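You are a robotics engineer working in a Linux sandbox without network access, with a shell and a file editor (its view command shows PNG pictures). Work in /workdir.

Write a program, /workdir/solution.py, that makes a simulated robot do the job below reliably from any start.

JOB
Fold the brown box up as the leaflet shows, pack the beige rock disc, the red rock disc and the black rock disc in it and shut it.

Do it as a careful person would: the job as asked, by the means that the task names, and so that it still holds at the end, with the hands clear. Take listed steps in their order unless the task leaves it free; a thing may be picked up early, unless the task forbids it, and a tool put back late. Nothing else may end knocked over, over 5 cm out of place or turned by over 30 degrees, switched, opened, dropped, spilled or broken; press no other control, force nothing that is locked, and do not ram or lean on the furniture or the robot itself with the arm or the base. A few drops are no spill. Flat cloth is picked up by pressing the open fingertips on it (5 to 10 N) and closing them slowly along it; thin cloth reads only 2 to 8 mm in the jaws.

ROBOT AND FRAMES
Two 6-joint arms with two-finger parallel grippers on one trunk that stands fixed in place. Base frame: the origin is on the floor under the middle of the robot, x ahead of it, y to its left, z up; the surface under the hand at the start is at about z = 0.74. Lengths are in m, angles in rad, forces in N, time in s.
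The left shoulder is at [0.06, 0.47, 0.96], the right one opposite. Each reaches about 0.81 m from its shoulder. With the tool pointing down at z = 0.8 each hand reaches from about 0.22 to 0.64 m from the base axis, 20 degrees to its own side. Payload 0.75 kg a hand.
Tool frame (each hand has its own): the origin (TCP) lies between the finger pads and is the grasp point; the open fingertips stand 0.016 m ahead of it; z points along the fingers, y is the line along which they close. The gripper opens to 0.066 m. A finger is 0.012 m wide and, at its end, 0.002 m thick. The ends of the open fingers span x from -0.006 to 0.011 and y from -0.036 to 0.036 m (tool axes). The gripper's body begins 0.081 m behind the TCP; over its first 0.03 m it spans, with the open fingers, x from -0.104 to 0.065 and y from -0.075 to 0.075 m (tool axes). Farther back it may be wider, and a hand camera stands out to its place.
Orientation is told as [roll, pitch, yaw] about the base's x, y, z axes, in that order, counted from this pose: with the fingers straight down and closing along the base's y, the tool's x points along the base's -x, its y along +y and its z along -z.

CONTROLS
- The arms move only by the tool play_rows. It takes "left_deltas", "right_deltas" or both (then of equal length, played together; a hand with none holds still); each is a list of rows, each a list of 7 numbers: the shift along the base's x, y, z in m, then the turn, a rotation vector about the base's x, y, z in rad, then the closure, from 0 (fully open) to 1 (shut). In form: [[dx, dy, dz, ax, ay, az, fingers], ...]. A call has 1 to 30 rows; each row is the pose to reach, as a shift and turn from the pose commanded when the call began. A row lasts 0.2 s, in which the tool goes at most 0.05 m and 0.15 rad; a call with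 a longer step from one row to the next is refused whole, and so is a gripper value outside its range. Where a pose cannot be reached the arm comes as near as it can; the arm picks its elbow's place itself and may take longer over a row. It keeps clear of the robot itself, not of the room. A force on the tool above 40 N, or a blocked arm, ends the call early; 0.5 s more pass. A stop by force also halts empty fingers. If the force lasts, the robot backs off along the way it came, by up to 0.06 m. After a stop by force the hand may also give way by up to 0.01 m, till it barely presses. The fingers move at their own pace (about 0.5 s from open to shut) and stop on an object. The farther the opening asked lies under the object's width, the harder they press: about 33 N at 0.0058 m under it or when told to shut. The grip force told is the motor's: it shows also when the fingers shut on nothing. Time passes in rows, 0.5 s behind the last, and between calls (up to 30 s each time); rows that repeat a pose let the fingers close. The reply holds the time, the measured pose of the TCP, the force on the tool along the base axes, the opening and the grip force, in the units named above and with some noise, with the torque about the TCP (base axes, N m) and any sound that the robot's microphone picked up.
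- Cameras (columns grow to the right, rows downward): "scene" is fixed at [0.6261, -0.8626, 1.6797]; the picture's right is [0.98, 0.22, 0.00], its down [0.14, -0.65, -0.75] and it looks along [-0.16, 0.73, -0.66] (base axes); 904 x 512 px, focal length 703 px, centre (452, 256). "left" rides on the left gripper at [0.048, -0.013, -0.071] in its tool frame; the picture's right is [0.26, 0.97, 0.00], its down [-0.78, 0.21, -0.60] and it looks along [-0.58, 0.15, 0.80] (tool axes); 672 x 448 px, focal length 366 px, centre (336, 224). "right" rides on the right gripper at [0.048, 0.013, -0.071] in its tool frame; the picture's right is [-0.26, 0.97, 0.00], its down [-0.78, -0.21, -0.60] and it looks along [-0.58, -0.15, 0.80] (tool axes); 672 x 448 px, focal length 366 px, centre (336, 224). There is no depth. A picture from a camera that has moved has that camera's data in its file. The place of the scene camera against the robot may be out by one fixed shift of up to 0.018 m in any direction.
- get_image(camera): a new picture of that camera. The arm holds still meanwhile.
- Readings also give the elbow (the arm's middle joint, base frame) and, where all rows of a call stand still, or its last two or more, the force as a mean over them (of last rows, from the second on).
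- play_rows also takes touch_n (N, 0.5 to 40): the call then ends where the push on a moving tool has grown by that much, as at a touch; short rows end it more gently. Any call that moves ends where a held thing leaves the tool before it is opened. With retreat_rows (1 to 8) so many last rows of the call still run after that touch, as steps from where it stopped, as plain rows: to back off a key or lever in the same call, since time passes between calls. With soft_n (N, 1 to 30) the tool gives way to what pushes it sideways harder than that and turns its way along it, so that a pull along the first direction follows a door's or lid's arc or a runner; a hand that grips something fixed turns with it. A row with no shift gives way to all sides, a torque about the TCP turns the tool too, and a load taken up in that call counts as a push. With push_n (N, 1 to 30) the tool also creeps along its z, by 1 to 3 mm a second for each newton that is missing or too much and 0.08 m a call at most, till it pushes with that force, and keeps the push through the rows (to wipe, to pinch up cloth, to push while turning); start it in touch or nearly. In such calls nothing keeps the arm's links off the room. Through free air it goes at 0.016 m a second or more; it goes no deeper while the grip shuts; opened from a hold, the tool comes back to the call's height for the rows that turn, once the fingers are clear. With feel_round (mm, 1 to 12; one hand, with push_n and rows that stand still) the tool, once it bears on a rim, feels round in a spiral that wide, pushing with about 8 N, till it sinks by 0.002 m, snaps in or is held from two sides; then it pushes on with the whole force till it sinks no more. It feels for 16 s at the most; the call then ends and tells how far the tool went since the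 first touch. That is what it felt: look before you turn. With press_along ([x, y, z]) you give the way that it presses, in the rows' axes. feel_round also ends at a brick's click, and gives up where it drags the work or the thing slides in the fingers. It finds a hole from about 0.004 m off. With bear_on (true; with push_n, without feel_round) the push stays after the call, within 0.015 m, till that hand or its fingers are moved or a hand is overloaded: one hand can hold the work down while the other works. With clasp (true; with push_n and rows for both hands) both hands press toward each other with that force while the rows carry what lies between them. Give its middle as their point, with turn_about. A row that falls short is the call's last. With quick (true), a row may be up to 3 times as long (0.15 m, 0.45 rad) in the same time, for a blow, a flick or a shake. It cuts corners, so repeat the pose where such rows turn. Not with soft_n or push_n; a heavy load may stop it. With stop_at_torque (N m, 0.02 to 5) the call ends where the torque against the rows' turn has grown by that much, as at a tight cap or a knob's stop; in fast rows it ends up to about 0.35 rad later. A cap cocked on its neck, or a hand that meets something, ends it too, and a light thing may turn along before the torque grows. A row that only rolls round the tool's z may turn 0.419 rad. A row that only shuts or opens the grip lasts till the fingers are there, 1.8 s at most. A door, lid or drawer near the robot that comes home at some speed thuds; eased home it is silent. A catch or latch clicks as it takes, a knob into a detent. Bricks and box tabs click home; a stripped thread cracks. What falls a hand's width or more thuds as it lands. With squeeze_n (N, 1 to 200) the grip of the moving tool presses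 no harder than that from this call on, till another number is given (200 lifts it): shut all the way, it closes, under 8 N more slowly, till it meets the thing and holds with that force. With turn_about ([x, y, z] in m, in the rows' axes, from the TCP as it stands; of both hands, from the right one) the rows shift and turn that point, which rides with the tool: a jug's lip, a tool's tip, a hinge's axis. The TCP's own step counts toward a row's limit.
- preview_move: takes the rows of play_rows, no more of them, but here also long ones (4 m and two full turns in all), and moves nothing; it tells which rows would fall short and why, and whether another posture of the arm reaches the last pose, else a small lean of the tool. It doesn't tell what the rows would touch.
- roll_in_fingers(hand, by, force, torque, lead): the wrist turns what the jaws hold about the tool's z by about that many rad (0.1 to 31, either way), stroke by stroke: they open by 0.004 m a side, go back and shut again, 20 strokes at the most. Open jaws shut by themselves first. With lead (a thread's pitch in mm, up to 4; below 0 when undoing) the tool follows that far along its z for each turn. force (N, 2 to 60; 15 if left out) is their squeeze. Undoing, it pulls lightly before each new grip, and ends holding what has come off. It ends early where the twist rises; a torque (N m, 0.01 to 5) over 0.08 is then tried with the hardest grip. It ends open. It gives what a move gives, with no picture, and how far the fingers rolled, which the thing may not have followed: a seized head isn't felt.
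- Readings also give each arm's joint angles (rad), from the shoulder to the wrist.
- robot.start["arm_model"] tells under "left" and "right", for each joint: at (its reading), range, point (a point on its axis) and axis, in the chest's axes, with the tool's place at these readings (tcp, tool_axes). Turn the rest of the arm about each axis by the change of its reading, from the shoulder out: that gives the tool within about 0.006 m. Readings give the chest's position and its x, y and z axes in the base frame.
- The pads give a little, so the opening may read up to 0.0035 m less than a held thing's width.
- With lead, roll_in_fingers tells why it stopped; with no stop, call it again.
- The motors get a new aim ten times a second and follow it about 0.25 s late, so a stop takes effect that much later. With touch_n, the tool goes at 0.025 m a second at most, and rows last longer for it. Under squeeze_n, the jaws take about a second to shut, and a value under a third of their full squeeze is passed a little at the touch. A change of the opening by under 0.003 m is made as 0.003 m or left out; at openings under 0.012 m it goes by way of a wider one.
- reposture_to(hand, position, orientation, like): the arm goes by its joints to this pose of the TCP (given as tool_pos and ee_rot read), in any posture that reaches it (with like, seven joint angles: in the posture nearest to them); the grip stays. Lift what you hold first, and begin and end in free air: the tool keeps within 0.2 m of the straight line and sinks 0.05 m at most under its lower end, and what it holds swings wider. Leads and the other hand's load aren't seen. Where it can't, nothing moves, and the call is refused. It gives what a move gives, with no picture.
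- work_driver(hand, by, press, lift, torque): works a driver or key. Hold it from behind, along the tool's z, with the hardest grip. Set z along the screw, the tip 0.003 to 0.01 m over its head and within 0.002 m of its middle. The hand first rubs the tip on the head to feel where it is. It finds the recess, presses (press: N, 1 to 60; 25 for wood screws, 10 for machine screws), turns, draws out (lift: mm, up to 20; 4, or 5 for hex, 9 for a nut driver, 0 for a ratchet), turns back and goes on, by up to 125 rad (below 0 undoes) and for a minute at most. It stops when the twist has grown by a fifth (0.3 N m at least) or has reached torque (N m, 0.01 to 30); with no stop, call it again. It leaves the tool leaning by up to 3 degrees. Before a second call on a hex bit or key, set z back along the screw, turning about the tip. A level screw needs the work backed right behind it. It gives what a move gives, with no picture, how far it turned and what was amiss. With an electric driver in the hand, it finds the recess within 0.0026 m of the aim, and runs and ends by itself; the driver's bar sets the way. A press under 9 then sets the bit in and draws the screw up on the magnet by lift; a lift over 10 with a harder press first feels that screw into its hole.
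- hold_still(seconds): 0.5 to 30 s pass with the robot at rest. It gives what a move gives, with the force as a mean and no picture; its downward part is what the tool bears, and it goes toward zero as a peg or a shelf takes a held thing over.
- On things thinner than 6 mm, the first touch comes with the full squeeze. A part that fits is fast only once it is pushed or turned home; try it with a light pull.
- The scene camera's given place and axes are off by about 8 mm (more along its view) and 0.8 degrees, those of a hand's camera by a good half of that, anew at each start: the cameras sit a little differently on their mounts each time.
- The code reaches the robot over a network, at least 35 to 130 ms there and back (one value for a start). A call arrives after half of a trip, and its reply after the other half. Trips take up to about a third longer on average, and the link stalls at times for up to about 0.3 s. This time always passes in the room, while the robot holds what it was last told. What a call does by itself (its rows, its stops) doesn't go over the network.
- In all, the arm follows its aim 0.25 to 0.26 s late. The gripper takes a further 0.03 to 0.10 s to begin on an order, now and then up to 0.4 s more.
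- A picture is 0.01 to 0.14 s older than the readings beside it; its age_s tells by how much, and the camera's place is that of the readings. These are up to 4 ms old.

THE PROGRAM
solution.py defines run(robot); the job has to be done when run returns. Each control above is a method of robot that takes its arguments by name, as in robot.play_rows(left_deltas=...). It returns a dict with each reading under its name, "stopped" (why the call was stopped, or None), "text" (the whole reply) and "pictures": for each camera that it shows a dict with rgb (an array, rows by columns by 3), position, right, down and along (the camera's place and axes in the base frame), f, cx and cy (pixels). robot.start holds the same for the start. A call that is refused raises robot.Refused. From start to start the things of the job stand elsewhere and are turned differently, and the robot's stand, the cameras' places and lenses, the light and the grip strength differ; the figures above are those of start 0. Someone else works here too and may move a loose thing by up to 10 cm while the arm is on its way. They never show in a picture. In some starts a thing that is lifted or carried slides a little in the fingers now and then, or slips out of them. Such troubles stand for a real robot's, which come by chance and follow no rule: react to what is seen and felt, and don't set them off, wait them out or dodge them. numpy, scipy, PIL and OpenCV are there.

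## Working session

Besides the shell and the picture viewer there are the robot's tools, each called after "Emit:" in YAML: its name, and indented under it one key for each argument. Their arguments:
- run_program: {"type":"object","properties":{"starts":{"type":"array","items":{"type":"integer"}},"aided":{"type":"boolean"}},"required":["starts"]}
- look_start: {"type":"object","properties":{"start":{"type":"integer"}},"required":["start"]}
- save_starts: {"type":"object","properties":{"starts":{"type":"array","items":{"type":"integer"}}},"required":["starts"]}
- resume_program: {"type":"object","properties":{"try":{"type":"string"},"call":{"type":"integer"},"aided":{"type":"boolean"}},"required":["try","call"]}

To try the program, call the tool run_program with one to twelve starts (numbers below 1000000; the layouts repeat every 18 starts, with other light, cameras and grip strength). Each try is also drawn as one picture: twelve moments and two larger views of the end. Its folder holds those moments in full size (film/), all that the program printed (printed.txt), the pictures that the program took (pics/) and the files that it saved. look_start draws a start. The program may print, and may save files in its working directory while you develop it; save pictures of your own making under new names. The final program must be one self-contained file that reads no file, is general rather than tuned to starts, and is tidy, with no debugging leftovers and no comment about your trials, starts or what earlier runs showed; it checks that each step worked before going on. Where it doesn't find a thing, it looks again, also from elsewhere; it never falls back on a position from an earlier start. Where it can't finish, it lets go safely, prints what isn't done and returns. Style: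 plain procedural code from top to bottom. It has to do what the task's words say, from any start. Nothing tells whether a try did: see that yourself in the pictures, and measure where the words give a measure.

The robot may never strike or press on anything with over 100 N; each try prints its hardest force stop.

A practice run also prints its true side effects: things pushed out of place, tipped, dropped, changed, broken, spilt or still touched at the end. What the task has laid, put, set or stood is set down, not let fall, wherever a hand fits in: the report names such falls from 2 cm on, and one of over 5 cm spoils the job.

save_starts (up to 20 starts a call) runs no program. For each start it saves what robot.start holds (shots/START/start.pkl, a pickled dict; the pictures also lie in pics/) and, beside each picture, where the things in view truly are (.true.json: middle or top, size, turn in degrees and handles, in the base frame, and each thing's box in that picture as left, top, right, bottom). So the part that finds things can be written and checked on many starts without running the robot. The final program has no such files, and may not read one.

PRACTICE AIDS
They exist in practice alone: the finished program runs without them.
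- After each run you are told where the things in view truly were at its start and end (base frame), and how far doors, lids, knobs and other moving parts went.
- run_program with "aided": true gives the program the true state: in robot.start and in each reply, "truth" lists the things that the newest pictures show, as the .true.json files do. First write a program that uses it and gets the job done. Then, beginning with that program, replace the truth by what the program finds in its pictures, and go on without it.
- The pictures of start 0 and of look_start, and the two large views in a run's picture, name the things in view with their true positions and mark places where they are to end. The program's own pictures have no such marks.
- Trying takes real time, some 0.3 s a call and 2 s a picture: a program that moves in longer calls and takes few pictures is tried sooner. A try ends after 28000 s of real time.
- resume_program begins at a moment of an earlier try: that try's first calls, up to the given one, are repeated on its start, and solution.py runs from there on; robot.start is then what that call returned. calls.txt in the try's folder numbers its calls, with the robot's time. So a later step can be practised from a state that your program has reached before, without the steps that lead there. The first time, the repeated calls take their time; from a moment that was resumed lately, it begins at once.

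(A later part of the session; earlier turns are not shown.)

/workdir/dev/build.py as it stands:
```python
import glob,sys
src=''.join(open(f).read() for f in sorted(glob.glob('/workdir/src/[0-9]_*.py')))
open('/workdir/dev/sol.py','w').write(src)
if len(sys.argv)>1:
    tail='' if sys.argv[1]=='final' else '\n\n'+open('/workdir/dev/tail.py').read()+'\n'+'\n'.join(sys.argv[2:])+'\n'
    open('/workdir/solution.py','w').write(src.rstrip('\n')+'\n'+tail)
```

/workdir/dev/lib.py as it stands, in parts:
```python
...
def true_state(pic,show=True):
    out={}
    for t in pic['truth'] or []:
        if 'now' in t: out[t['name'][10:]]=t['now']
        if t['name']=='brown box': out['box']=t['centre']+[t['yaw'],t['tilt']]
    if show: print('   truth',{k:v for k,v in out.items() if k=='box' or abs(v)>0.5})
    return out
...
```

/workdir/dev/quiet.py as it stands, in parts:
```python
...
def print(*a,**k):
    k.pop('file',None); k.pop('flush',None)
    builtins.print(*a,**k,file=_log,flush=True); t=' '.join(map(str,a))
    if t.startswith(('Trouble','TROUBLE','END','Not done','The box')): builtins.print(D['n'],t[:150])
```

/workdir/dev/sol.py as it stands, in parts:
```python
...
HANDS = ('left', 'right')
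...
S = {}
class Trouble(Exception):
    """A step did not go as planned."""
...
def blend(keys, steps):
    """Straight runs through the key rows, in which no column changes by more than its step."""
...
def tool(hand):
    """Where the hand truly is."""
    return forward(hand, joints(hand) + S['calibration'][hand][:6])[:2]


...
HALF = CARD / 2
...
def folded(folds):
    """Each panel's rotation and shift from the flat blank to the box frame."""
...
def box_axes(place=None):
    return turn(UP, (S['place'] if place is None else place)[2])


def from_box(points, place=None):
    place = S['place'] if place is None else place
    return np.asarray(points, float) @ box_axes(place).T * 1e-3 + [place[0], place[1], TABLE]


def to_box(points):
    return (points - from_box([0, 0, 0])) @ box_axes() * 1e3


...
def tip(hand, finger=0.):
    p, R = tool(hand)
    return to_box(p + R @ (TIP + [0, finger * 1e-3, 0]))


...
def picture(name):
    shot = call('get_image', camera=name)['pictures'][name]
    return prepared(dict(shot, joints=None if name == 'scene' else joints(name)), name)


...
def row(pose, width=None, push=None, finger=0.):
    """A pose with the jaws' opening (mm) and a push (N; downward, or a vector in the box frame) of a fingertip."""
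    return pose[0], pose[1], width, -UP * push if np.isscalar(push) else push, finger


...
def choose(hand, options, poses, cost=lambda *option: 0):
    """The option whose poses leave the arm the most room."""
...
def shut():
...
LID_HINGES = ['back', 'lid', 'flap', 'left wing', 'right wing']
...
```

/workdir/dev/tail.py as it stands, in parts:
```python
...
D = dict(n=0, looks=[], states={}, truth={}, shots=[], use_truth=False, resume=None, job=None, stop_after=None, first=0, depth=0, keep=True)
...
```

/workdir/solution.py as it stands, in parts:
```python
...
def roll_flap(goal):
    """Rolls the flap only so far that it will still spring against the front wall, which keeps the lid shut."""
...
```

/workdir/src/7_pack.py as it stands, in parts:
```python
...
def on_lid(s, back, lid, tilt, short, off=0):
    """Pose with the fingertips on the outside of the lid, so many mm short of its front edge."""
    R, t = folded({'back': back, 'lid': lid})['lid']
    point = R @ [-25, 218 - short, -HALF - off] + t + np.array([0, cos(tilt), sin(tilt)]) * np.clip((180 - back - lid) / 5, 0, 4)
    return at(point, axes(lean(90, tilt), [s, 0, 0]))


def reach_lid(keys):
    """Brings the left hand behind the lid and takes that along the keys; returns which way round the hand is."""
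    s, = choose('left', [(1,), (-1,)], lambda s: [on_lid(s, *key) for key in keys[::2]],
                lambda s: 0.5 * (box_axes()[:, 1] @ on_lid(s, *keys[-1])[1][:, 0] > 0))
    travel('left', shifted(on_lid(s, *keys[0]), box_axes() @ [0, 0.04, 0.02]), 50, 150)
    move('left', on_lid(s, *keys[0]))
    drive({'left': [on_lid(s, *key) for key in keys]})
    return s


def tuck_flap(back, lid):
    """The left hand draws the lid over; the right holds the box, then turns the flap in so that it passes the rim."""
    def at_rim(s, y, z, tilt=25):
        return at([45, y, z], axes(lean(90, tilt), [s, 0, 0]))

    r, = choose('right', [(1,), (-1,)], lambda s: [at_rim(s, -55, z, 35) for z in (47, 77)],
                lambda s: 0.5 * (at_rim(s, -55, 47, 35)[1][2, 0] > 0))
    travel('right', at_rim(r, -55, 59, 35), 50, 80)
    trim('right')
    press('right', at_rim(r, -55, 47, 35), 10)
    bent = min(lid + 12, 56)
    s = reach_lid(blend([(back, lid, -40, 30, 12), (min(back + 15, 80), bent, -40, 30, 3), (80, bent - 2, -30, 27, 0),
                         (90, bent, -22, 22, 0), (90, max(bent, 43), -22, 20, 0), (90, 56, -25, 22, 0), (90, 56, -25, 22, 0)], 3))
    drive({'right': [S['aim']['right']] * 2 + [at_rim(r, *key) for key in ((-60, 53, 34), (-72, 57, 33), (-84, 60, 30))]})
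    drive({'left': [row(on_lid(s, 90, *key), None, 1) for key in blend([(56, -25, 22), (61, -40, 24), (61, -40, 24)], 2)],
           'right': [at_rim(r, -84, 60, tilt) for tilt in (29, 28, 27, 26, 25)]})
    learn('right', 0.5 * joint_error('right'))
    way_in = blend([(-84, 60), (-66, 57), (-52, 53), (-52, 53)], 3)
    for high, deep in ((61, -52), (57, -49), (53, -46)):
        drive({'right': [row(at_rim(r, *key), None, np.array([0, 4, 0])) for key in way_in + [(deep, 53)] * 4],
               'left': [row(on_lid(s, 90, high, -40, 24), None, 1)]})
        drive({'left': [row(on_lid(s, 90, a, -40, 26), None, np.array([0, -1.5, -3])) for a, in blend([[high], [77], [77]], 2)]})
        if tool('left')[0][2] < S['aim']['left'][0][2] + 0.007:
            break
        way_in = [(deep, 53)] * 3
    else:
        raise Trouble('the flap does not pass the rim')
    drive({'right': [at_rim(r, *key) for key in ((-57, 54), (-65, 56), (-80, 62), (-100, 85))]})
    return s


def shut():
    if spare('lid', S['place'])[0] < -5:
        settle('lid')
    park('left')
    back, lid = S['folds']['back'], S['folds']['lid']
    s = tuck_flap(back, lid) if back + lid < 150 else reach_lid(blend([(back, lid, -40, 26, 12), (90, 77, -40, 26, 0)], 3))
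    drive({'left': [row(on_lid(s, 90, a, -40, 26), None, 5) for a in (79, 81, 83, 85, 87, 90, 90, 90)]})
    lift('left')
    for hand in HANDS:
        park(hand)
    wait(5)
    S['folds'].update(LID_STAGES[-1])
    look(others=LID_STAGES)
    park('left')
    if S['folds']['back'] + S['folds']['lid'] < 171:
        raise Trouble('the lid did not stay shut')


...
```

```bash
cd /workdir && python3 - <<'E'
def sub(f,a,b):
    s=open(f).read(); assert s.count(a)==1,(f,a,s.count(a)); open(f,'w').write(s.replace(a,b))
sub('src/7_pack.py','''    way_in = blend([(-84, 60), (-66, 57), (-52, 53), (-52, 53)], 3)
    for high, deep in ((61, -52), (57, -49), (53, -46)):
        drive({'right': [row(at_rim(r, *key), None, np.array([0, 4, 0])) for key in way_in + [(deep, 53)] * 4],
               'left': [row(on_lid(s, 90, high, -40, 24), None, 1)]})
        drive({'left': [row(on_lid(s, 90, a, -40, 26), None, np.array([0, -1.5, -3])) for a, in blend([[high], [77], [77]], 2)]})
        if tool('left')[0][2] < S['aim']['left'][0][2] + 0.007:
            break
        way_in = [(deep, 53)] * 3
    else:
        raise Trouble('the flap does not pass the rim')
''','''    way_in = blend([(-84, 60), (-66, 57)] + [(P['deep'], P['z'])] * 4, 3)
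    drive({'right': [row(at_rim(r, *key), None, np.array([0, 4, 0])) for key in way_in]})
    drive({'left': [row(on_lid(s, 90, angle, -40, short), None, np.array([0, -1.5, -3]))
                    for angle, short in blend([(61, 24), (69, P['short']), (77, P['short']), (77, P['short'])], 2)]})
    if tool('left')[0][2] > S['aim']['left'][0][2] + 0.007:
        raise Trouble('the flap does not pass the rim')
''')
E
cat > dev/x9.py <<'E'
_drive=drive
def state(who,paths,only=False):
    D['truth']={}; picture('scene'); pl,f=true_state(); F=D.setdefault('F',{}); F.update(f); keep=S['place']
    if pl is None:
        b=D['truth'].get('brown box'); pl=D['pl'] if b is None else np.r_[b['centre'][:2],D['pl'][2]]
    D['pl']=pl; pl=pl+D.setdefault('off',(keep-pl)*[1,1,0])
    slid=np.r_[to_box(from_box([0,0,0],pl))[:2],np.degrees(pl[2]-keep[2])]; S['place']=pl
    R,t=folded(F)['flap']; e=(R@[0,252.5,-HALF]+t)[1:]
    if not only or 36<e[1]<56:
        print('  ',D['n'],who,[F.get(k) for k in ('back','lid','flap')],'slid',slid,'edge',e,*[x for h in HANDS for x in (h[0],tip(h)[1:],(np.array(S['reading'][h+'_ft_force'])@box_axes()).round()[1:])],'dz %.1f'%((tool('left')[0][2]-S['aim']['left'][0][2])*1e3))
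    S['place']=keep
def drive(paths,squeeze=None):
    st=[f.name for f in traceback.extract_stack()]; who=st[-2]
    last=paths.get('left',[()])[-1]
    if who=='tuck_flap' and len(last)>3 and last[3] is not None and last[3][1]<0 and P.get('split',1):
        for r in paths['left']:
            _drive({'left':[r]}); state('  lower',paths,True)
    else:
        _drive(paths,squeeze)
    if who in ('tuck_flap','shut','reach_lid') or ('tuck_flap' in st and who=='press'): state(who,paths)
D['first']=7
E
python3 dev/build.py dev "$(cat dev/x9.py)" "P=dict(deep=-50,z=52,short=20); D['resume']=('150_start430',421)"
```

```text
(no output)
```

Emit:
resume_program:
  try: "150_start430"
  call: 421
  aided: true

```text
start 430: the program ran to its end; ended at 965 s after 51 calls; force stops 0; side effects: none; picture: runs/151_start430/film.png
truly, at the start (base frame, m): brown box middle [0.324, 0.105, 0.741], turned -54.0 degrees; rock disc middle [0.413, -0.121, 0.753], turned -152.0 degrees; brown box inside top [0.325, 0.106, 0.743], turned -54.0 degrees; rock disc middle [0.467, -0.179, 0.753], turned -137.0 degrees; rock disc middle [0.521, -0.238, 0.753], turned -122.0 degrees; disc tray middle [0.467, -0.179, 0.744], turned -137.0 degrees; brown box right front ear middle [0.324, -0.041, 0.741], turned to -0.0 degrees (shut 90.0, open 0.0); brown box front wall middle [0.257, 0.056, 0.741], turned to -0.0 degrees (shut 90.0, open 0.0); brown box wall top middle [0.236, 0.041, 0.741], turned to -0.0 degrees (shut 90.0, open 0.0); brown box inner wall middle [0.217, 0.027, 0.741], turned to 0.0 degrees (shut 90.0, open 0.0); brown box right side middle [0.393, 0.009, 0.741], turned to 0.0 degrees (shut 90.0, open 0.0); brown box left front ear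 middle [0.186, 0.15, 0.741], turned to -0.0 degrees (shut 90.0, open 0.0); brown box left side middle [0.255, 0.201, 0.741], turned to 0.0 degrees (shut 90.0, open 0.0); brown box back wall middle [0.391, 0.154, 0.741], turned to -0.0 degrees (shut 90.0, open 0.0); brown box right back ear middle [0.46, 0.058, 0.741], turned to 0.0 degrees (shut 90.0, open 0.0); brown box left back ear middle [0.322, 0.249, 0.741], turned to 0.0 degrees (shut 90.0, open 0.0)
truly, at the end (base frame, m): brown box middle [0.312, 0.1, 0.741], turned -24.0 degrees; brown box inside top [0.312, 0.101, 0.743], turned -24.0 degrees; brown box back wall middle [0.337, 0.157, 0.763], turned to 87.2 degrees (shut 90.0, open 0.0); brown box left lid wing middle [0.229, 0.141, 0.766], turned to 89.5 degrees (shut 90.0, open 0.0); brown box lid middle [0.314, 0.106, 0.782], turned to 95.2 degrees (shut 90.0, open 0.0); brown box left side middle [0.224, 0.139, 0.763], turned to 90.7 degrees (shut 90.0, open 0.0); disc tray middle [0.467, -0.179, 0.744], turned -137.0 degrees; brown box wall top middle [0.288, 0.046, 0.785], turned to 88.9 degrees (shut 90.0, open 0.0); brown box right lid wing middle [0.398, 0.067, 0.766], turned to 89.4 degrees (shut 90.0, open 0.0); brown box left front ear middle [0.225, 0.074, 0.763], turned to 89.6 degrees (shut 90.0, open 0.0); brown box lid flap middle [0.291, 0.054, 0.762], turned to 84.3 degrees (shut 90.0, open 0.0); brown box right side middle [0.4, 0.061, 0.763], turned to 89.8 degrees (shut 90.0, open 0.0); brown box inner wall middle [0.29, 0.05, 0.764], turned to 90.2 degrees (shut 90.0, open 0.0); brown box front wall middle [0.287, 0.043, 0.763], turned to 89.3 degrees (shut 90.0, open 0.0)
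truly, parts that move: brown box right front ear turns from 90 (shut) to 0 (open) degrees: -0 at the start, -54.6 to 146.3 on the way, 89.5 at the end; brown box front wall turns from 90 (shut) to 0 (open) degrees: -0 at the start, -5.9 to 90.9 on the way, 89.3 at the end; brown box wall top turns from 90 (shut) to 0 (open) degrees: -0 at the start, -1.9 to 97.6 on the way, 88.9 at the end; brown box inner wall turns from 90 (shut) to 0 (open) degrees: 0 at the start, -1.3 to 109.7 on the way, 90.2 at the end; brown box right side turns from 90 (shut) to 0 (open) degrees: 0 at the start, 0 to 156 on the way, 89.8 at the end; brown box left front ear turns from 90 (shut) to 0 (open) degrees: -0 at the start, -52.4 to 149.9 on the way, 89.6 at the end; brown box left side turns from 90 (shut) to 0 (open) degrees: 0 at the start, 0 to 154.7 on the way, 90.7 at the end; brown box back wall turns from 90 (shut) to 0 (open) degrees: -0 at the start, -0.3 to 89.3 on the way, 87.2 at the end
    423 look moved [0.1 0.2 0. ] err [ 6.6  0.7 -0.2] top 89, front 89, right 89, left 91, right back ear 92, left back ear 87(-3), flap 62, back 18(-4), lid 24(+4), right wing 91, left wing 91 cpu 0.5
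423 t=888 shut()
   428 press [18.5, 24.0, 61.8] slid [0.  0.  0.2] edge [178.7 125.3] l [259.9 300. ] [-1. -1.] r [-56.4  46.9] [-0. 17.] dz 6.0
   433 reach_lid [84.1, 63.6, 61.7] slid [-0.1 -0.1  0.3] edge [-60.5  89. ] l [-10.4  95.3] [0. 3.] r [-56.6  47.2] [-0. 17.] dz 0.4
   435 tuck_flap [84.4, 63.6, 61.7] slid [-0.1 -0.1  0.3] edge [-61.   88.4] l [-11.   94.4] [1. 3.] r [-83.7  57.2] [ 6. -4.] dz -0.6
   437 tuck_flap [85.7, 68.5, 61.7] slid [-0.1 -0.1  0.3] edge [-66.   74.5] l [-13.8  85.9] [0. 3.] r [-84.8  58.1] [-5.  1.] dz -0.4
   439 tuck_flap [83.6, 70.6, 94.5] slid [0.9 1.5 0.8] edge [-49.4  61.9] l [-12.8  85.7] [1. 6.] r [-52.4  50.4] [-11.  -2.] dz -0.7
   445   lower [86.8, 70.1, 99.4] slid [1.3 1.3 1.2] edge [-49.7  55.7] l [-15.7  81.8] [6. 8.] r [-53.4  47.9] [-8. -3.] dz 0.0
   447   lower [85.0, 77.0, 100.3] slid [1.5 1.3 1.3] edge [-48.4  45.3] l [-21.2  77.2] [2. 2.] r [-52.   49.1] [-4.  0.] dz -2.0
   449   lower [85.3, 79.1, 99.0] slid [1.1 2.2 1.3] edge [-49.3  40.7] l [-23.5  73.2] [2. 3.] r [-52.8  49.1] [-6.  1.] dz -3.3
   451   lower [85.6, 80.9, 91.7] slid [0.9 4.5 2.3] edge [-53.7  37.3] l [-27.  71.] [3. 3.] r [-55.   49.7] [-5.  1.] dz -2.6
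   460 tuck_flap [86.3, 85.8, 90.9] slid [1.  5.2 2.8] edge [-53.4  25.9] l [-31.6  62.4] [2. 3.] r [-55.3  50.4] [-4.  0.] dz -2.6
   462 tuck_flap [86.3, 85.8, 90.9] slid [1.  5.2 2.8] edge [-53.4  25.9] l [-32.3  62.4] [2. 2.] r [-108.2   83.2] [ 7. -3.] dz -2.6
   464 shut [89.3, 94.1, 85.9] slid [1.1 5.6 2.5] edge [-52.8   3.3] l [-30.1  44.6] [ 4. 12.] r [-108.9   83.5] [ 7. -2.] dz -1.1
468 t=950 overlook('left', [0.315, 0.096, 0.74], np.float64(0.2571622292937703))
    471 look moved [2.9 4.4 2.4] err [ 5.9  0.7 -0. ] lid 95, back 87, flap 84(-37), right back ear 89, left front ear 90, inner 90 cpu 9.8
The box is folded, packed and shut.
END calls 472 t 965.4
```

```bash
cd /workdir && sed -i "s/if who in ('tuck_flap','shut','reach_lid') or/if (who=='tuck_flap' and len(paths)==1 and len(list(paths.values())[0])>6) or/" dev/x9.py && python3 dev/build.py dev "$(cat dev/x9.py)" "P=dict(deep=-50,z=52,short=20); D['resume']=('150_start426',545)"
```

```text
(no output)
```

Emit:
resume_program:
  try: "150_start426"
  call: 545
  aided: true

```text
start 426: the program ran to its end; ended at 1183 s after 47 calls; force stops 2, the hardest at 44 N; side effects: none; picture: runs/152_start426/film.png
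truly, at the start (base frame, m): brown box middle [0.314, 0.094, 0.741], turned -55.0 degrees; rock disc middle [0.495, -0.156, 0.753], turned -60.0 degrees; brown box inside top [0.315, 0.095, 0.743], turned -55.0 degrees; rock disc middle [0.552, -0.099, 0.753], turned -45.0 degrees; rock disc middle [0.608, -0.043, 0.753], turned -30.0 degrees; disc tray middle [0.552, -0.099, 0.744], turned -45.0 degrees; brown box right front ear middle [0.313, -0.052, 0.741], turned to -0.0 degrees (shut 90.0, open 0.0); brown box right side middle [0.383, -0.002, 0.741], turned to 0.0 degrees (shut 90.0, open 0.0); brown box back wall middle [0.382, 0.142, 0.741], turned to -0.0 degrees (shut 90.0, open 0.0); brown box left back ear middle [0.313, 0.238, 0.741], turned to 0.0 degrees (shut 90.0, open 0.0); brown box left side middle [0.245, 0.19, 0.741], turned to 0.0 degrees (shut 90.0, open 0.0); brown box lid middle [0.445, 0.188, 0.741], turned to -0.0 degrees (shut 90.0, open 0.0); brown box right back ear middle [0.45, 0.046, 0.741], turned to 0.0 degrees (shut 90.0, open 0.0); brown box front wall middle [0.246, 0.046, 0.741], turned to -0.0 degrees (shut 90.0, open 0.0); brown box left lid wing middle [0.385, 0.277, 0.741], turned to 0.0 degrees (shut 90.0, open 0.0); brown box left front ear middle [0.176, 0.141, 0.741], turned to -0.0 degrees (shut 90.0, open 0.0)
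truly, at the end (base frame, m): brown box inside top [0.338, 0.072, 0.743], turned -23.0 degrees; brown box back wall middle [0.362, 0.128, 0.763], turned to 87.2 degrees (shut 90.0, open 0.0); brown box left lid wing middle [0.254, 0.111, 0.766], turned to 88.7 degrees (shut 90.0, open 0.0); brown box lid middle [0.34, 0.077, 0.782], turned to 95.4 degrees (shut 90.0, open 0.0); brown box left side middle [0.248, 0.108, 0.763], turned to 90.1 degrees (shut 90.0, open 0.0); disc box leaflet middle [0.702, 0.346, 0.873], turned -46.0 degrees; brown box wall top middle [0.315, 0.017, 0.784], turned to 91.3 degrees (shut 90.0, open 0.0); brown box left front ear middle [0.251, 0.044, 0.763], turned to 89.5 degrees (shut 90.0, open 0.0); brown box right lid wing middle [0.424, 0.04, 0.766], turned to 90.1 degrees (shut 90.0, open 0.0)
truly, parts that move: brown box right front ear turns from 90 (shut) to 0 (open) degrees: -0 at the start, -35.1 to 149.3 on the way, 89.5 at the end; brown box right side turns from 90 (shut) to 0 (open) degrees: 0 at the start, 0 to 150.3 on the way, 89.7 at the end; brown box back wall turns from 90 (shut) to 0 (open) degrees: -0 at the start, -0.7 to 90.6 on the way, 87.2 at the end; brown box left back ear turns from 90 (shut) to 0 (open) degrees: 0 at the start, -41.9 to 151.2 on the way, 86.5 at the end; brown box left side turns from 90 (shut) to 0 (open) degrees: 0 at the start, 0 to 151.7 on the way, 90.1 at the end; brown box lid turns from 90 (shut) to 0 (open) degrees: -0 at the start, -0 to 95.4 on the way, 95.4 at the end; brown box right back ear turns from 90 (shut) to 0 (open) degrees: 0 at the start, -35.7 to 150.2 on the way, 89.3 at the end; brown box front wall turns from 90 (shut) to 0 (open) degrees: -0 at the start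, -1.8 to 91.1 on the way, 89.3 at the end
    547 look moved [ 0.  -0.1 -0. ] err [-8.7  1.   0.7] top 91, front 89, right 89, left 90, right back ear 92, left back ear 86, back 18(-3), flap 62, lid 19(+3), right wing 91, left wing 90 cpu 0.5
547 t=1101 shut()
   553 press [18.1, 19.2, 61.5] slid [ 0.   0.  -0.7] edge [188.7 117.7] l [284.3 294.5] [ 0. -0.] r [-52.3  51.2] [-3. 18.] dz 0.5
   561 tuck_flap [86.8, 64.5, 90.0] slid [2.2 3.3 0.8] edge [-53.2  69.2] l [-9.7 87.4] [3. 9.] r [-54.9  49.9] [-13.  -0.] dz 1.0
   569   lower [90.6, 66.6, 104.5] slid [2.2 2.8 1.2] edge [-49.7  54.5] l [-16.4  79.8] [7. 7.] r [-52.7  50. ] [-8. -1.] dz 0.7
   571   lower [88.7, 74.3, 106.5] slid [2.  3.2 1.3] edge [-47.5  43.1] l [-22.   74.6] [3. 3.] r [-51.8  51. ] [-6.  1.] dz -1.9
   573   lower [85.7, 80.8, 91.7] slid [1.3 7.  2.4] edge [-53.8  37.3] l [-28.4  71.5] [3. 4.] r [-55.4  51.8] [-5.  1.] dz -2.1
   582 tuck_flap [86.2, 85.4, 91.0] slid [1.1 7.6 2.4] edge [-53.5  26.9] l [-33.   62.7] [3. 3.] r [-54.7  52.7] [-5.  1.] dz -2.3
588 t=1163 overlook('left', [0.324, 0.065, 0.74], np.float64(0.2571622292937703))
    591 look moved [4.3 6.7 2.9] err [-8.7  1.2  0.4] lid 95(+3), back 87, flap 84(-31), right back ear 89, left front ear 90, inner 88 cpu 10.6 [0.96, 0.97, 0.97, 0.84, 0.93]
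The box is folded, packed and shut.
END calls 592 t 1183.0
```

```bash
cd /workdir && cat > dev/x9b.py <<'E'
_tf=tuck_flap
def tuck_flap(*a):
    P.update(dict(deep=P['bad'],short=26,split=0) if S['tries']==0 else dict(deep=-50,short=20,split=1)); D.pop('off',0)
    return _tf(*a)
E
python3 dev/build.py dev "$(cat dev/x9.py)" "$(cat dev/x9b.py)" "P=dict(bad=-60,z=52); D['resume']=('150_start430',421)"
```

```text
(no output)
```

Emit:
resume_program:
  try: "150_start430"
  call: 421
  aided: true

```text
start 430: the program ran to its end; ended at 1027 s after 73 calls; force stops 0; side effects: none; picture: runs/153_start430/film.png
truly, at the start (base frame, m): brown box middle [0.324, 0.105, 0.741], turned -54.0 degrees; rock disc middle [0.413, -0.121, 0.753], turned -152.0 degrees; brown box inside top [0.325, 0.106, 0.743], turned -54.0 degrees; rock disc middle [0.467, -0.179, 0.753], turned -137.0 degrees; rock disc middle [0.521, -0.238, 0.753], turned -122.0 degrees; disc tray middle [0.467, -0.179, 0.744], turned -137.0 degrees; brown box right front ear middle [0.324, -0.041, 0.741], turned to -0.0 degrees (shut 90.0, open 0.0); brown box front wall middle [0.257, 0.056, 0.741], turned to -0.0 degrees (shut 90.0, open 0.0); brown box wall top middle [0.236, 0.041, 0.741], turned to -0.0 degrees (shut 90.0, open 0.0); brown box inner wall middle [0.217, 0.027, 0.741], turned to 0.0 degrees (shut 90.0, open 0.0); brown box right side middle [0.393, 0.009, 0.741], turned to 0.0 degrees (shut 90.0, open 0.0); brown box left front ear middle [0.186, 0.15, 0.741], turned to -0.0 degrees (shut 90.0, open 0.0); brown box left side middle [0.255, 0.201, 0.741], turned to 0.0 degrees (shut 90.0, open 0.0); brown box back wall middle [0.391, 0.154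, 0.741], turned to -0.0 degrees (shut 90.0, open 0.0); brown box right back ear middle [0.46, 0.058, 0.741], turned to 0.0 degrees (shut 90.0, open 0.0); brown box left back ear middle [0.322, 0.249, 0.741], turned to 0.0 degrees (shut 90.0, open 0.0)
truly, at the end (base frame, m): brown box middle [0.315, 0.1, 0.741], turned -22.0 degrees; brown box inside top [0.316, 0.101, 0.743], turned -22.0 degrees; brown box back wall middle [0.339, 0.158, 0.763], turned to 87.2 degrees (shut 90.0, open 0.0); brown box left lid wing middle [0.232, 0.139, 0.767], turned to 89.8 degrees (shut 90.0, open 0.0); brown box lid middle [0.318, 0.106, 0.783], turned to 94.8 degrees (shut 90.0, open 0.0); brown box left side middle [0.226, 0.137, 0.763], turned to 90.7 degrees (shut 90.0, open 0.0); disc tray middle [0.467, -0.179, 0.744], turned -137.0 degrees; brown box wall top middle [0.293, 0.046, 0.785], turned to 89.2 degrees (shut 90.0, open 0.0); brown box right lid wing middle [0.402, 0.069, 0.767], turned to 89.7 degrees (shut 90.0, open 0.0); brown box left front ear middle [0.229, 0.072, 0.763], turned to 89.6 degrees (shut 90.0, open 0.0); brown box lid flap middle [0.296, 0.053, 0.763], turned to 84.8 degrees (shut 90.0, open 0.0); brown box right side middle [0.405, 0.063, 0.763], turned to 89.8 degrees (shut 90.0, open 0.0); brown box inner wall middle [0.294, 0.049, 0.764], turned to 89.8 degrees (shut 90.0, open 0.0); brown box front wall middle [0.292, 0.043, 0.763], turned to 89.3 degrees (shut 90.0, open 0.0)
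truly, parts that move: brown box right front ear turns from 90 (shut) to 0 (open) degrees: -0 at the start, -0 to -0 on the way, -0 at the end; brown box front wall turns from 90 (shut) to 0 (open) degrees: -0 at the start, -0 to 90.2 on the way, 89.3 at the end; brown box wall top turns from 90 (shut) to 0 (open) degrees: -0 at the start, -0 to 89.2 on the way, 89.2 at the end; brown box inner wall turns from 90 (shut) to 0 (open) degrees: 0 at the start, 0 to 89.8 on the way, 89.8 at the end; brown box right side turns from 90 (shut) to 0 (open) degrees: 0 at the start, 0 to 89.8 on the way, 89.8 at the end; brown box left front ear turns from 90 (shut) to 0 (open) degrees: -0 at the start, -0 to 89.6 on the way, 89.6 at the end; brown box left side turns from 90 (shut) to 0 (open) degrees: 0 at the start, 0 to 90.7 on the way, 90.7 at the end; brown box back wall turns from 90 (shut) to 0 (open) degrees: -0 at the start, -0 to 90.7 on the way, 87.2 at the end
    423 look moved [0.1 0.2 0. ] err [ 6.7  0.8 -0.1] top 89, front 89, right 89, left 91, right back ear 92, left back ear 87(-3), flap 62, back 18(-4), lid 24(+4), right wing 91, left wing 91 cpu 0.5
423 t=888 shut()
   429 press [18.5, 24.0, 61.8] slid [0.  0.  0.1] edge [178.7 125.3] l [259.7 300. ] [ 1. -0.] r [-55.6  47.6] [ 2. 14.] dz 6.0
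   437 tuck_flap [88.3, 64.4, 87.7] slid [0.7 0.4 0.4] edge [-56.1  67.1] l [-11.4  85.2] [2. 6.] r [-59.7  51.1] [-10.   0.] dz -1.2
   439 tuck_flap [90.7, 71.3, 89.1] slid [3.1 1.3 1.7] edge [-59.2  47.3] l [-17.2  73. ] [13. 26.] r [-63.2  45.1] [-7.  2.] dz 9.1
Trouble while shutting the box: the flap does not pass the rim
439 t=922 withdraw()
446 t=938 overlook('left', [0.337, 0.142, 0.74], np.float64(0.31849918944784406))
    449 look moved [ 3.7 -0.9  1.5] err [ 6.5  0.2 -0.1] lid 39, back 48, inner 90 cpu 9.4 [0.98, 0.99, 0.99, 0.7, 0.77]
449 t=941 shut()
   456 press [48.2, 38.9, 62.0] slid [0.  0.  0.1] edge [ 67.1 165.5] l [262.1 296.8] [-0. -1.] r [-54.9  47.9] [ 4. 13.] dz 2.8
   463 tuck_flap [83.7, 69.4, 95.8] slid [0.9 0.4 0.8] edge [-48.4  63.8] l [-8.7 85.6] [2. 6.] r [-50.5  51.1] [-10.  -1.] dz -0.8
   471   lower [87.5, 73.6, 107.0] slid [1.5 0.7 1. ] edge [-46.3  46.7] l [-17.4  78.2] [3. 2.] r [-51.3  48.4] [-6.  0.] dz -1.0
   473   lower [85.2, 78.3, 102.9] slid [1.3 1.  1.2] edge [-47.   42.2] l [-21.6  74.2] [3. 4.] r [-50.7  49.4] [-5.  0.] dz -2.3
   475   lower [85.6, 80.9, 91.7] slid [1.1 4.9 2.1] edge [-53.7  37.3] l [-27.1  71.6] [2. 3.] r [-55.2  49.4] [-5.  1.] dz -2.0
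   484 tuck_flap [86.2, 85.7, 90.9] slid [0.8 5.9 2.2] edge [-53.4  26.3] l [-31.4  62.8] [3. 4.] r [-55.3  50.1] [-5.  0.] dz -2.3
490 t=1012 overlook('left', [0.319, 0.095, 0.74], np.float64(0.2571622292937703))
    493 look moved [2.6 5.3 2.2] err [ 5.9  0.5 -0. ] lid 95, left back ear 89(-6), back 87, flap 85(-38), right back ear 89, left front ear 90 cpu 9.3
The box is folded, packed and shut.
END calls 494 t 1026.8
```

```bash
cd /workdir && python3 - <<'E'
def sub(f,a,b):
    s=open(f).read(); assert s.count(a)==1,(f,a,s.count(a)); open(f,'w').write(s.replace(a,b))
f='src/7_pack.py'
sub(f,'def tuck_flap(back, lid):','def tuck_flap():')
sub(f,'''    bent = min(lid + 12, 56)
''','''    if S['tries'] and S['folds']['flap'] < 40:
        roll_flap(130)
    back, lid = S['folds']['back'], S['folds']['lid']
    bent = min(lid + 12, 56)
''')
sub(f,'tuck_flap(back, lid) if','tuck_flap() if')
sub(f,"[0][2] + 0.007:","[0][2] + P.get('dz', 0.0035):")
E
sed -i "s/short=26,split=0/short=26,split=0,dz=1/; s/short=20,split=1/short=20,split=1,dz=0.0035/" dev/x9b.py
python3 dev/build.py dev "$(cat dev/x9.py)" "$(cat dev/x9b.py)" "P=dict(bad=-82,z=52); D['resume']=('150_start430',421)"; sed -i "s/(-66, 57)\] + \[(P\['deep'\]/(min(-66,P['deep']), 57)] + [(P['deep']/" solution.py
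```

```text
(no output)
```

Emit:
resume_program:
  try: "150_start430"
  call: 421
  aided: true

```text
start 430: the program ran to its end; ended at 1265 s after 156 calls; force stops 5, the hardest at 44 N; side effects: none; picture: runs/154_start430/film.png
truly, at the start (base frame, m): brown box middle [0.324, 0.105, 0.741], turned -54.0 degrees; rock disc middle [0.413, -0.121, 0.753], turned -152.0 degrees; brown box inside top [0.325, 0.106, 0.743], turned -54.0 degrees; rock disc middle [0.467, -0.179, 0.753], turned -137.0 degrees; rock disc middle [0.521, -0.238, 0.753], turned -122.0 degrees; disc tray middle [0.467, -0.179, 0.744], turned -137.0 degrees; brown box right front ear middle [0.324, -0.041, 0.741], turned to -0.0 degrees (shut 90.0, open 0.0); brown box front wall middle [0.257, 0.056, 0.741], turned to -0.0 degrees (shut 90.0, open 0.0); brown box wall top middle [0.236, 0.041, 0.741], turned to -0.0 degrees (shut 90.0, open 0.0); brown box inner wall middle [0.217, 0.027, 0.741], turned to 0.0 degrees (shut 90.0, open 0.0); brown box right side middle [0.393, 0.009, 0.741], turned to 0.0 degrees (shut 90.0, open 0.0); brown box left front ear middle [0.186, 0.15, 0.741], turned to -0.0 degrees (shut 90.0, open 0.0); brown box left side middle [0.255, 0.201, 0.741], turned to 0.0 degrees (shut 90.0, open 0.0); brown box back wall middle [0.391, 0.154, 0.741], turned to -0.0 degrees (shut 90.0, open 0.0); brown box right back ear middle [0.46, 0.058, 0.741], turned to 0.0 degrees (shut 90.0, open 0.0); brown box left back ear middle [0.322, 0.249, 0.741], turned to 0.0 degrees (shut 90.0, open 0.0)
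truly, at the end (base frame, m): brown box middle [0.341, 0.066, 0.741], turned -17.0 degrees; rock disc middle [0.298, 0.104, 0.752], turned -125.0 degrees; brown box inside top [0.341, 0.068, 0.743], turned -17.0 degrees; rock disc middle [0.394, 0.063, 0.752], turned -101.0 degrees; rock disc middle [0.342, 0.077, 0.752], turned -77.0 degrees; brown box lid flap middle [0.387, 0.215, 0.866], turned to 62.0 degrees (shut 90.0, open 0.0); brown box left lid wing middle [0.289, 0.21, 0.815], turned to 90.1 degrees (shut 90.0, open 0.0); brown box lid middle [0.38, 0.193, 0.804], turned to 36.9 degrees (shut 90.0, open 0.0); brown box right lid wing middle [0.466, 0.154, 0.814], turned to 84.3 degrees (shut 90.0, open 0.0); brown box left back ear middle [0.29, 0.145, 0.763], turned to 87.0 degrees (shut 90.0, open 0.0); brown box back wall middle [0.365, 0.145, 0.749], turned to 20.0 degrees (shut 90.0, open 0.0); disc tray middle [0.467, -0.179, 0.744], turned -137.0 degrees; brown box left side middle [0.249, 0.095, 0.763], turned to 90.7 degrees (shut 90.0, open 0.0); brown box right back ear middle [0.427, 0.099, 0.763], turned to 92.1 degrees (shut 90.0, open 0.0)
truly, parts that move: brown box right front ear turns from 90 (shut) to 0 (open) degrees: -0 at the start, -0 to -0 on the way, -0 at the end; brown box front wall turns from 90 (shut) to 0 (open) degrees: -0 at the start, -0 to 90.6 on the way, 89.3 at the end; brown box wall top turns from 90 (shut) to 0 (open) degrees: -0 at the start, -0 to 88.9 on the way, 88.7 at the end; brown box inner wall turns from 90 (shut) to 0 (open) degrees: 0 at the start, 0 to 90.4 on the way, 90.4 at the end; brown box right side turns from 90 (shut) to 0 (open) degrees: 0 at the start, 0 to 89.1 on the way, 89.1 at the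 end; brown box left front ear turns from 90 (shut) to 0 (open) degrees: -0 at the start, -0 to 89.6 on the way, 89.6 at the end; brown box left side turns from 90 (shut) to 0 (open) degrees: 0 at the start, 0 to 90.7 on the way, 90.7 at the end; brown box back wall turns from 90 (shut) to 0 (open) degrees: -0 at the start, -0 to 90.6 on the way, 20 at the end
ow the measured one []
Trouble while shutting the box: stopped in row 26 (left hand): the force on the tool passed its limit at 42 N (the readings are from after the stop); the commanded pose is now the measured one
496 t=1080 withdraw()
507 t=1098 overlook('left', [0.348, 0.152, 0.74], np.float64(0.33214612037453745))
    510 look moved [ 4.2 -6.3  0.6] err [ 6.2 -0.3 -0. ] right wing 86 cpu 9.0 [0.98, 0.98, 0.98, 0.72, 0.72]
510 t=1102 shut()
   515 press [19.8, 36.8, 30.9] slid [0.  0.  0.1] edge [167.3 144.9] l [274.9 296.8] [ 0. -1.] r [-54.6  47.5] [-2. 16.] dz 2.9
      >> 518 play_rows stopped in row 27 (left hand): the force on the tool passed its limit at 44 N (the readings are from after the stop); the commanded pose is now the measured one []
Trouble while shutting the box: stopped in row 27 (left hand): the force on the tool passed its limit at 44 N (the readings are from after the stop); the commanded pose is now the measured one
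518 t=1133 withdraw()
529 t=1151 overlook('left', [0.351, 0.146, 0.74], np.float64(0.33190078830976916))
    532 look moved [ 4.3 -4.8  0.4] err [ 6.3  0.  -0.2] right wing 84(+3) cpu 9.2 [0.98, 0.98, 0.98, 0.72, 0.72]
532 t=1155 shut()
   539 press [19.9, 36.8, 30.9] slid [0.  0.  0.2] edge [167.1 145.1] l [279.4 297.8] [-0. -1.] r [-57.1  46.2] [-2. 14.] dz 3.8
      >> 542 play_rows stopped in row 27 (left hand): the force on the tool passed its limit at 43 N (the readings are from after the stop); the commanded pose is now the measured one []
Trouble while shutting the box: stopped in row 27 (left hand): the force on the tool passed its limit at 43 N (the readings are from after the stop); the commanded pose is now the measured one
542 t=1188 withdraw()
553 t=1208 overlook('left', [0.355, 0.142, 0.74], np.float64(0.3320343029408461))
    556 look moved [ 5.5 -7.2  0.7] err [6.1 0.1 0. ]  cpu 10.0 [0.98, 0.98, 0.98, 0.72, 0.74]
556 t=1211 shut()
   563 press [20.0, 36.8, 30.9] slid [0.  0.  0.1] edge [166.8 145.3] l [286.4 296.3] [0. 0.] r [-57.3  45.9] [-2. 14.] dz 2.3
      >> 566 play_rows stopped in row 27 (left hand): the force on the tool passed its limit at 42 N (the readings are from after the stop); the commanded pose is now the measured one []
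Trouble while shutting the box: stopped in row 27 (left hand): the force on the tool passed its limit at 42 N (the readings are from after the stop); the commanded pose is now the measured one
566 t=1245 withdraw()
Not done: shutting the box
END calls 577 t 1264.6
```

```bash
cd /workdir && head -32 runs/154_start430/printed.txt | cut -c1-220; grep -h -o "t=[0-9]* tuck_wing.*\|right wing [0-9]*.*left wing [0-9]*" runs/150*/log.txt | head
```

```text
    423 look moved [0.1 0.2 0. ] err [ 6.7  0.8 -0.1] top 89, front 89, right 89, left 91, right back ear 92, left back ear 87(-3), flap 62, back 18(-4), lid 24(+4), right wing 91, left wing 91 cpu 0.5
423 t=888 shut()
   429 press [18.5, 24.0, 61.8] slid [0.  0.  0.1] edge [178.7 125.3] l [259.9 300. ] [-0. -1.] r [-55.7  47.6] [ 3. 13.] dz 6.0
   437 tuck_flap [86.4, 67.3, 59.7] slid [ 0.1 -0.2  0.1] edge [-66.9  76.7] l [-13.4  85.3] [-0.  2.] r [-75.1  57.6] [-5.  2.] dz -1.1
   439 tuck_flap [86.0, 83.6, 21.6] slid [3.8 3.2 2.2] edge [-81.   59.4] l [-18.2  64. ] [ 7. 10.] r [-84.8  50.7] [-8. -1.] dz 0.3
445 t=940 overlook('left', [0.315, 0.096, 0.74], np.float64(0.2571622292937703))
    448 look moved [8.2 7.1 5. ] err [ 7.   0.2 -0.1] flap 31, lid 61, back 53, right back ear 88(+4), left front ear 90, inner 90 cpu 13.4 [0.87, 0.96, 0.98, 0.97, 0.97]
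Trouble while shutting the box: the lid did not stay shut
449 t=960 withdraw()
452 t=963 overlook('left', [0.351, 0.174, 0.74], np.float64(0.34667555822822793))
    455 look moved [0.  0.3 0.1] err [7.1 0.5 0. ] lid 49(+3), back 51 cpu 12.2 [0.98, 0.95, 0.95, 0.83, 0.96]
455 t=966 shut()
   462 press [50.9, 49.3, 30.9] slid [ 0.  0. -0.] edge [ 47.  173.2] l [260.  297.5] [ 1. -2.] r [-54.4  48.1] [ 4. 14.] dz 3.5
462 t=991 roll_flap(130,)
      grip left 1.7 [0.1 0.1 1.4]
    469 look moved [-0.9 -0.9 -0.1] err [ 6.2  0.2 -0.3] flap 62, lid 26, back 20 cpu 2.3
      >> 472 play_rows stopped in row 30 (left hand): the force on the tool passed its limit at 41 N (the readings are from after the stop); the commanded pose is now the measured one []
Trouble while shutting the box: stopped in row 30 (left hand): the force on the tool passed its limit at 41 N (the readings are from after the stop); the commanded pose is now the measured one
472 t=1025 withdraw()
483 t=1044 overlook('left', [0.343, 0.155, 0.74], np.float64(0.32437447789002405))
    486 look moved [ 3.6 -9.7  1.1] err [ 6.4 -0.  -0.2] lid 37, right wing 88, right back ear 92 cpu 8.8 [0.98, 0.98, 0.96, 0.74, 0.74]
486 t=1047 shut()
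   493 press [19.8, 36.8, 30.9] slid [0.  0.  0.2] edge [167.3 144.9] l [270.6 297.8] [-1. -1.] r [-56.2  46.3] [ 0. 16.] dz 3.8
      >> 496 play_rows stopped in row 26 (left hand): the force on the tool passed its limit at 42 N (the readings are from after the stop); the commanded pose is now the measured one []
Trouble while shutting the box: stopped in row 26 (left hand): the force on the tool passed its limit at 42 N (the readings are from after the stop); the commanded pose is now the measured one
496 t=1080 withdraw()
507 t=1098 overlook('left', [0.348, 0.152, 0.74], np.float64(0.33214612037453745))
    510 look moved [ 4.2 -6.3  0.6] err [ 6.2 -0.3 -0. ] right wing 86 cpu 9.0 [0.98, 0.98, 0.98, 0.72, 0.72]
510 t=1102 shut()
   515 press [19.8, 36.8, 30.9] slid [0.  0.  0.1] edge [167.3 144.9] l [274.9 296.8] [ 0. -1.] r [-54.6  47.5] [-2. 16.] dz 2.9
      >> 518 play_rows stopped in row 27 (left hand): the force on the tool passed its limit at 44 N (the readings are from after the stop); the commanded pose is now the measured one []
Trouble while shutting the box: stopped in row 27 (left hand): the force on the tool passed its limit at 44 N (the readings are from after the stop); the commanded pose is now the measured one
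t=703 tuck_wing('left', 168)
t=786 tuck_wing('right', 168)
t=907 tuck_wing('left', 168)
t=964 tuck_wing('right', 168)
t=686 tuck_wing('left', 168)
t=766 tuck_wing('right', 168)
```

```bash
cd /workdir && tail -2 runs/154_start430/calls.txt; cat > dev/x10.py <<'E'
_drive=drive
def state(who):
    D['truth']={}; picture('scene'); picture('right'); pl,f=true_state(); F=D.setdefault('F',{}); F.update(f); keep=S['place']
    if pl is None:
        b=D['truth'].get('brown box'); pl=D['pl'] if b is None else np.r_[b['centre'][:2],D['pl'][2]]
    D['pl']=pl; pl=pl+D.setdefault('off',(keep-pl)*[1,1,0])
    slid=np.r_[to_box(from_box([0,0,0],pl))[:2],np.degrees(pl[2]-keep[2])]; S['place']=pl
    R,t=folded(F)['lid']; c=R.T@(tip('left')-t)
    print('  ',who,[f.get(k) for k in ('back','lid','left wing','right wing')],'slid',slid,'short %.0f off %.0f'%(218-c[1],-c[2]),(np.array(S['reading']['left_ft_force'])@box_axes()).round())
    S['place']=keep
def drive(paths,squeeze=None):
    if traceback.extract_stack()[-2].name=='reach_lid':
        rows=paths['left']; state('start')
        for k in range(0,len(rows),3):
            _drive({'left':rows[k:k+3]}); state(k+3)
        raise Trouble('x')
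    _drive(paths,squeeze)
def job():
    S['loose']=LID_HINGES; shut()
D['job']=job
E
python3 dev/build.py dev "$(cat dev/x10.py)" "P=dict(deep=-50,z=52,short=20); D['resume']=('154_start430',486)"
```

```text
576 1260.5 s reposture_to
577 1264.6 s play_rows
```

Emit:
resume_program:
  try: "154_start430"
  call: 486
  aided: true

```text
start 430: the program ran to its end; ended at 1080 s after 35 calls; force stops 2, the hardest at 42 N; side effects: disc box roll is still touched; disc box lid is still touched; picture: runs/155_start430/film.png
truly, at the start (base frame, m): brown box middle [0.324, 0.105, 0.741], turned -54.0 degrees; rock disc middle [0.413, -0.121, 0.753], turned -152.0 degrees; brown box inside top [0.325, 0.106, 0.743], turned -54.0 degrees; rock disc middle [0.467, -0.179, 0.753], turned -137.0 degrees; rock disc middle [0.521, -0.238, 0.753], turned -122.0 degrees; disc tray middle [0.467, -0.179, 0.744], turned -137.0 degrees; brown box right front ear middle [0.324, -0.041, 0.741], turned to -0.0 degrees (shut 90.0, open 0.0); brown box front wall middle [0.257, 0.056, 0.741], turned to -0.0 degrees (shut 90.0, open 0.0); brown box wall top middle [0.236, 0.041, 0.741], turned to -0.0 degrees (shut 90.0, open 0.0); brown box inner wall middle [0.217, 0.027, 0.741], turned to 0.0 degrees (shut 90.0, open 0.0); brown box right side middle [0.393, 0.009, 0.741], turned to 0.0 degrees (shut 90.0, open 0.0); brown box left front ear middle [0.186, 0.15, 0.741], turned to -0.0 degrees (shut 90.0, open 0.0); brown box left side middle [0.255, 0.201, 0.741], turned to 0.0 degrees (shut 90.0, open 0.0); brown box back wall middle [0.391, 0.154, 0.741], turned to -0.0 degrees (shut 90.0, open 0.0); brown box right back ear middle [0.46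, 0.058, 0.741], turned to 0.0 degrees (shut 90.0, open 0.0); brown box left back ear middle [0.322, 0.249, 0.741], turned to 0.0 degrees (shut 90.0, open 0.0)
truly, at the end (base frame, m): brown box middle [0.322, 0.088, 0.741], turned -20.0 degrees; rock disc middle [0.281, 0.126, 0.752], turned -127.0 degrees; brown box inside top [0.323, 0.09, 0.743], turned -20.0 degrees; rock disc middle [0.374, 0.077, 0.752], turned -107.0 degrees; rock disc middle [0.323, 0.098, 0.752], turned -79.0 degrees; brown box wall top middle [0.303, 0.034, 0.785], turned to 88.9 degrees (shut 90.0, open 0.0); brown box lid middle [0.336, 0.127, 0.825], turned to 62.6 degrees (shut 90.0, open 0.0); brown box lid flap middle [0.318, 0.077, 0.864], turned to 62.1 degrees (shut 90.0, open 0.0); brown box front wall middle [0.302, 0.03, 0.763], turned to 90.6 degrees (shut 90.0, open 0.0); brown box inner wall middle [0.304, 0.037, 0.763], turned to 90.2 degrees (shut 90.0, open 0.0); brown box left lid wing middle [0.245, 0.145, 0.816], turned to 90.1 degrees (shut 90.0, open 0.0); brown box right side middle [0.414, 0.055, 0.763], turned to 89.1 degrees (shut 90.0, open 0.0); brown box right lid wing middle [0.42, 0.083, 0.816], turned to 84.2 degrees (shut 90.0, open 0.0); brown box back wall middle [0.346, 0.154, 0.762], turned to 67.6 degrees (shut 90.0, open 0.0); brown box left back ear middle [0.275, 0.168, 0.763], turned to 88.3 degrees (shut 90.0, open 0.0); brown box right back ear middle [0.41, 0.103, 0.763], turned to 127.1 degrees (shut 90.0, open 0.0)
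truly, parts that move: brown box right front ear turns from 90 (shut) to 0 (open) degrees: -0 at the start, -0 to -0 on the way, -0 at the end; brown box front wall turns from 90 (shut) to 0 (open) degrees: -0 at the start, -0 to 90.7 on the way, 90.6 at the end; brown box wall top turns from 90 (shut) to 0 (open) degrees: -0 at the start, -0 to 88.9 on the way, 88.9 at the end; brown box inner wall turns from 90 (shut) to 0 (open) degrees: 0 at the start, 0 to 90.2 on the way, 90.2 at the end; brown box right side turns from 90 (shut) to 0 (open) degrees: 0 at the start, 0 to 89.1 on the way, 89.1 at the end; brown box left front ear turns from 90 (shut) to 0 (open) degrees: -0 at the start, -0 to -0 on the way, -0 at the end; brown box left side turns from 90 (shut) to 0 (open) degrees: 0 at the start, 0 to 90.7 on the way, 90.7 at the end; brown box back wall turns from 90 (shut) to 0 (open) degrees: -0 at the start, -0 to 90.6 on the way, 67.6 at the end
   start [19.8, 36.8, 90.1, 88.2] slid [0.  0.  0.2] short 30 off 17 [2. 1. 2.]
   3 [25.3, 37.9, 90.1, 88.2] slid [0.  0.  0.2] short 29 off 8 [ 5.  1. -3.]
   6 [35.8, 46.1, 90.1, 88.2] slid [0.  0.  0.2] short 33 off 7 [-0.  1. -3.]
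   9 [40.9, 50.7, 90.1, 88.2] slid [0.  0.  0.2] short 29 off 6 [ 1.  0. -3.]
   12 [45.9, 55.4, 90.1, 88.2] slid [0.  0.  0.2] short 28 off 6 [ 1.  1. -3.]
   15 [50.5, 60.1, 90.1, 88.2] slid [0.  0.  0.2] short 23 off 5 [-1.  2. -2.]
   18 [55.0, 66.4, 90.1, 88.2] slid [0.  0.  0.2] short 23 off 5 [-3.  3.  2.]
   21 [59.4, 66.0, 90.1, 87.0] slid [0.  0.  0.2] short 24 off 5 [-12.  12.  11.]
   24 [63.5, 64.6, 90.1, 85.2] slid [ 4.2 -2.7  0.2] short 23 off 5 [-19.  23.  24.]
      >> 521 play_rows stopped in row 3 (left hand): the force on the tool passed its limit at 42 N (the readings are from after the stop); the commanded pose is now the measured one []
TROUBLE stopped in row 3 (left hand): the force on the tool passed its limit at 42 N (the readings are from after the stop); the commanded pose is now the measured one
END calls 521 t 1079.8
```

```bash
cd /workdir && python3 - <<'E'
def sub(f,a,b):
    s=open(f).read(); assert s.count(a)==1,(f,a,s.count(a)); open(f,'w').write(s.replace(a,b))
f='src/7_pack.py'
sub(f,'''    bent = min(lid + 12, 56)
    s = reach_lid(blend([(back, lid, -40, 30, 12), (min(back + 15, 80), bent, -40, 30, 3), (80, bent - 2, -30, 27, 0),
                         (90, bent, -22, 22, 0), (90, max(bent, 43), -22, 20, 0), (90, 56, -25, 22, 0), (90, 56, -25, 22, 0)], 3))
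''','''    bent = np.clip(lid + 8, 36, 56)
    s = reach_lid([(back, lid, -40, 30, 12), (max(back, 33), max(lid, 36), -40, 30, 3), (max(back, 58), bent, -40, 90, 1),
                   (89, bent, -40, 94, 0), (90, max(bent, 46), -30, 55, 0), (90, 56, -25, 22, 0), (90, 56, -25, 22, 0)])
''')
sub(f,'''    s, = choose('left', [(1,), (-1,)], lambda s: [on_lid(s, *key) for key in keys[::2]],''','''    keys = blend(keys, [3, 3, 3, 5, 3])
    s, = choose('left', [(1,), (-1,)], lambda s: [on_lid(s, *key) for key in keys[::2]],''')
sub(f,'reach_lid(blend([(back, lid, -40, 26, 12), (90, 77, -40, 26, 0)], 3))','reach_lid([(back, lid, -40, 22, 12), (90, 77, -40, 22, 0)])')
sub(f,"on_lid(s, 90, a, -40, 26), None, 5)","on_lid(s, 90, a, -40, 22), None, 5)")
E
sed -i "s/('back','lid','left wing','right wing')\]/('back','lid','right wing','left back ear','right back ear')]/; s/range(0,len(rows),3)/range(0,len(rows),4)/; s/rows\[k:k+3\]/rows[k:k+4]/" dev/x10.py
python3 dev/build.py dev "$(cat dev/x10.py)" "P=dict(deep=-50,z=52,short=20); D['resume']=('154_start430',486)"
```

```text
(no output)
```

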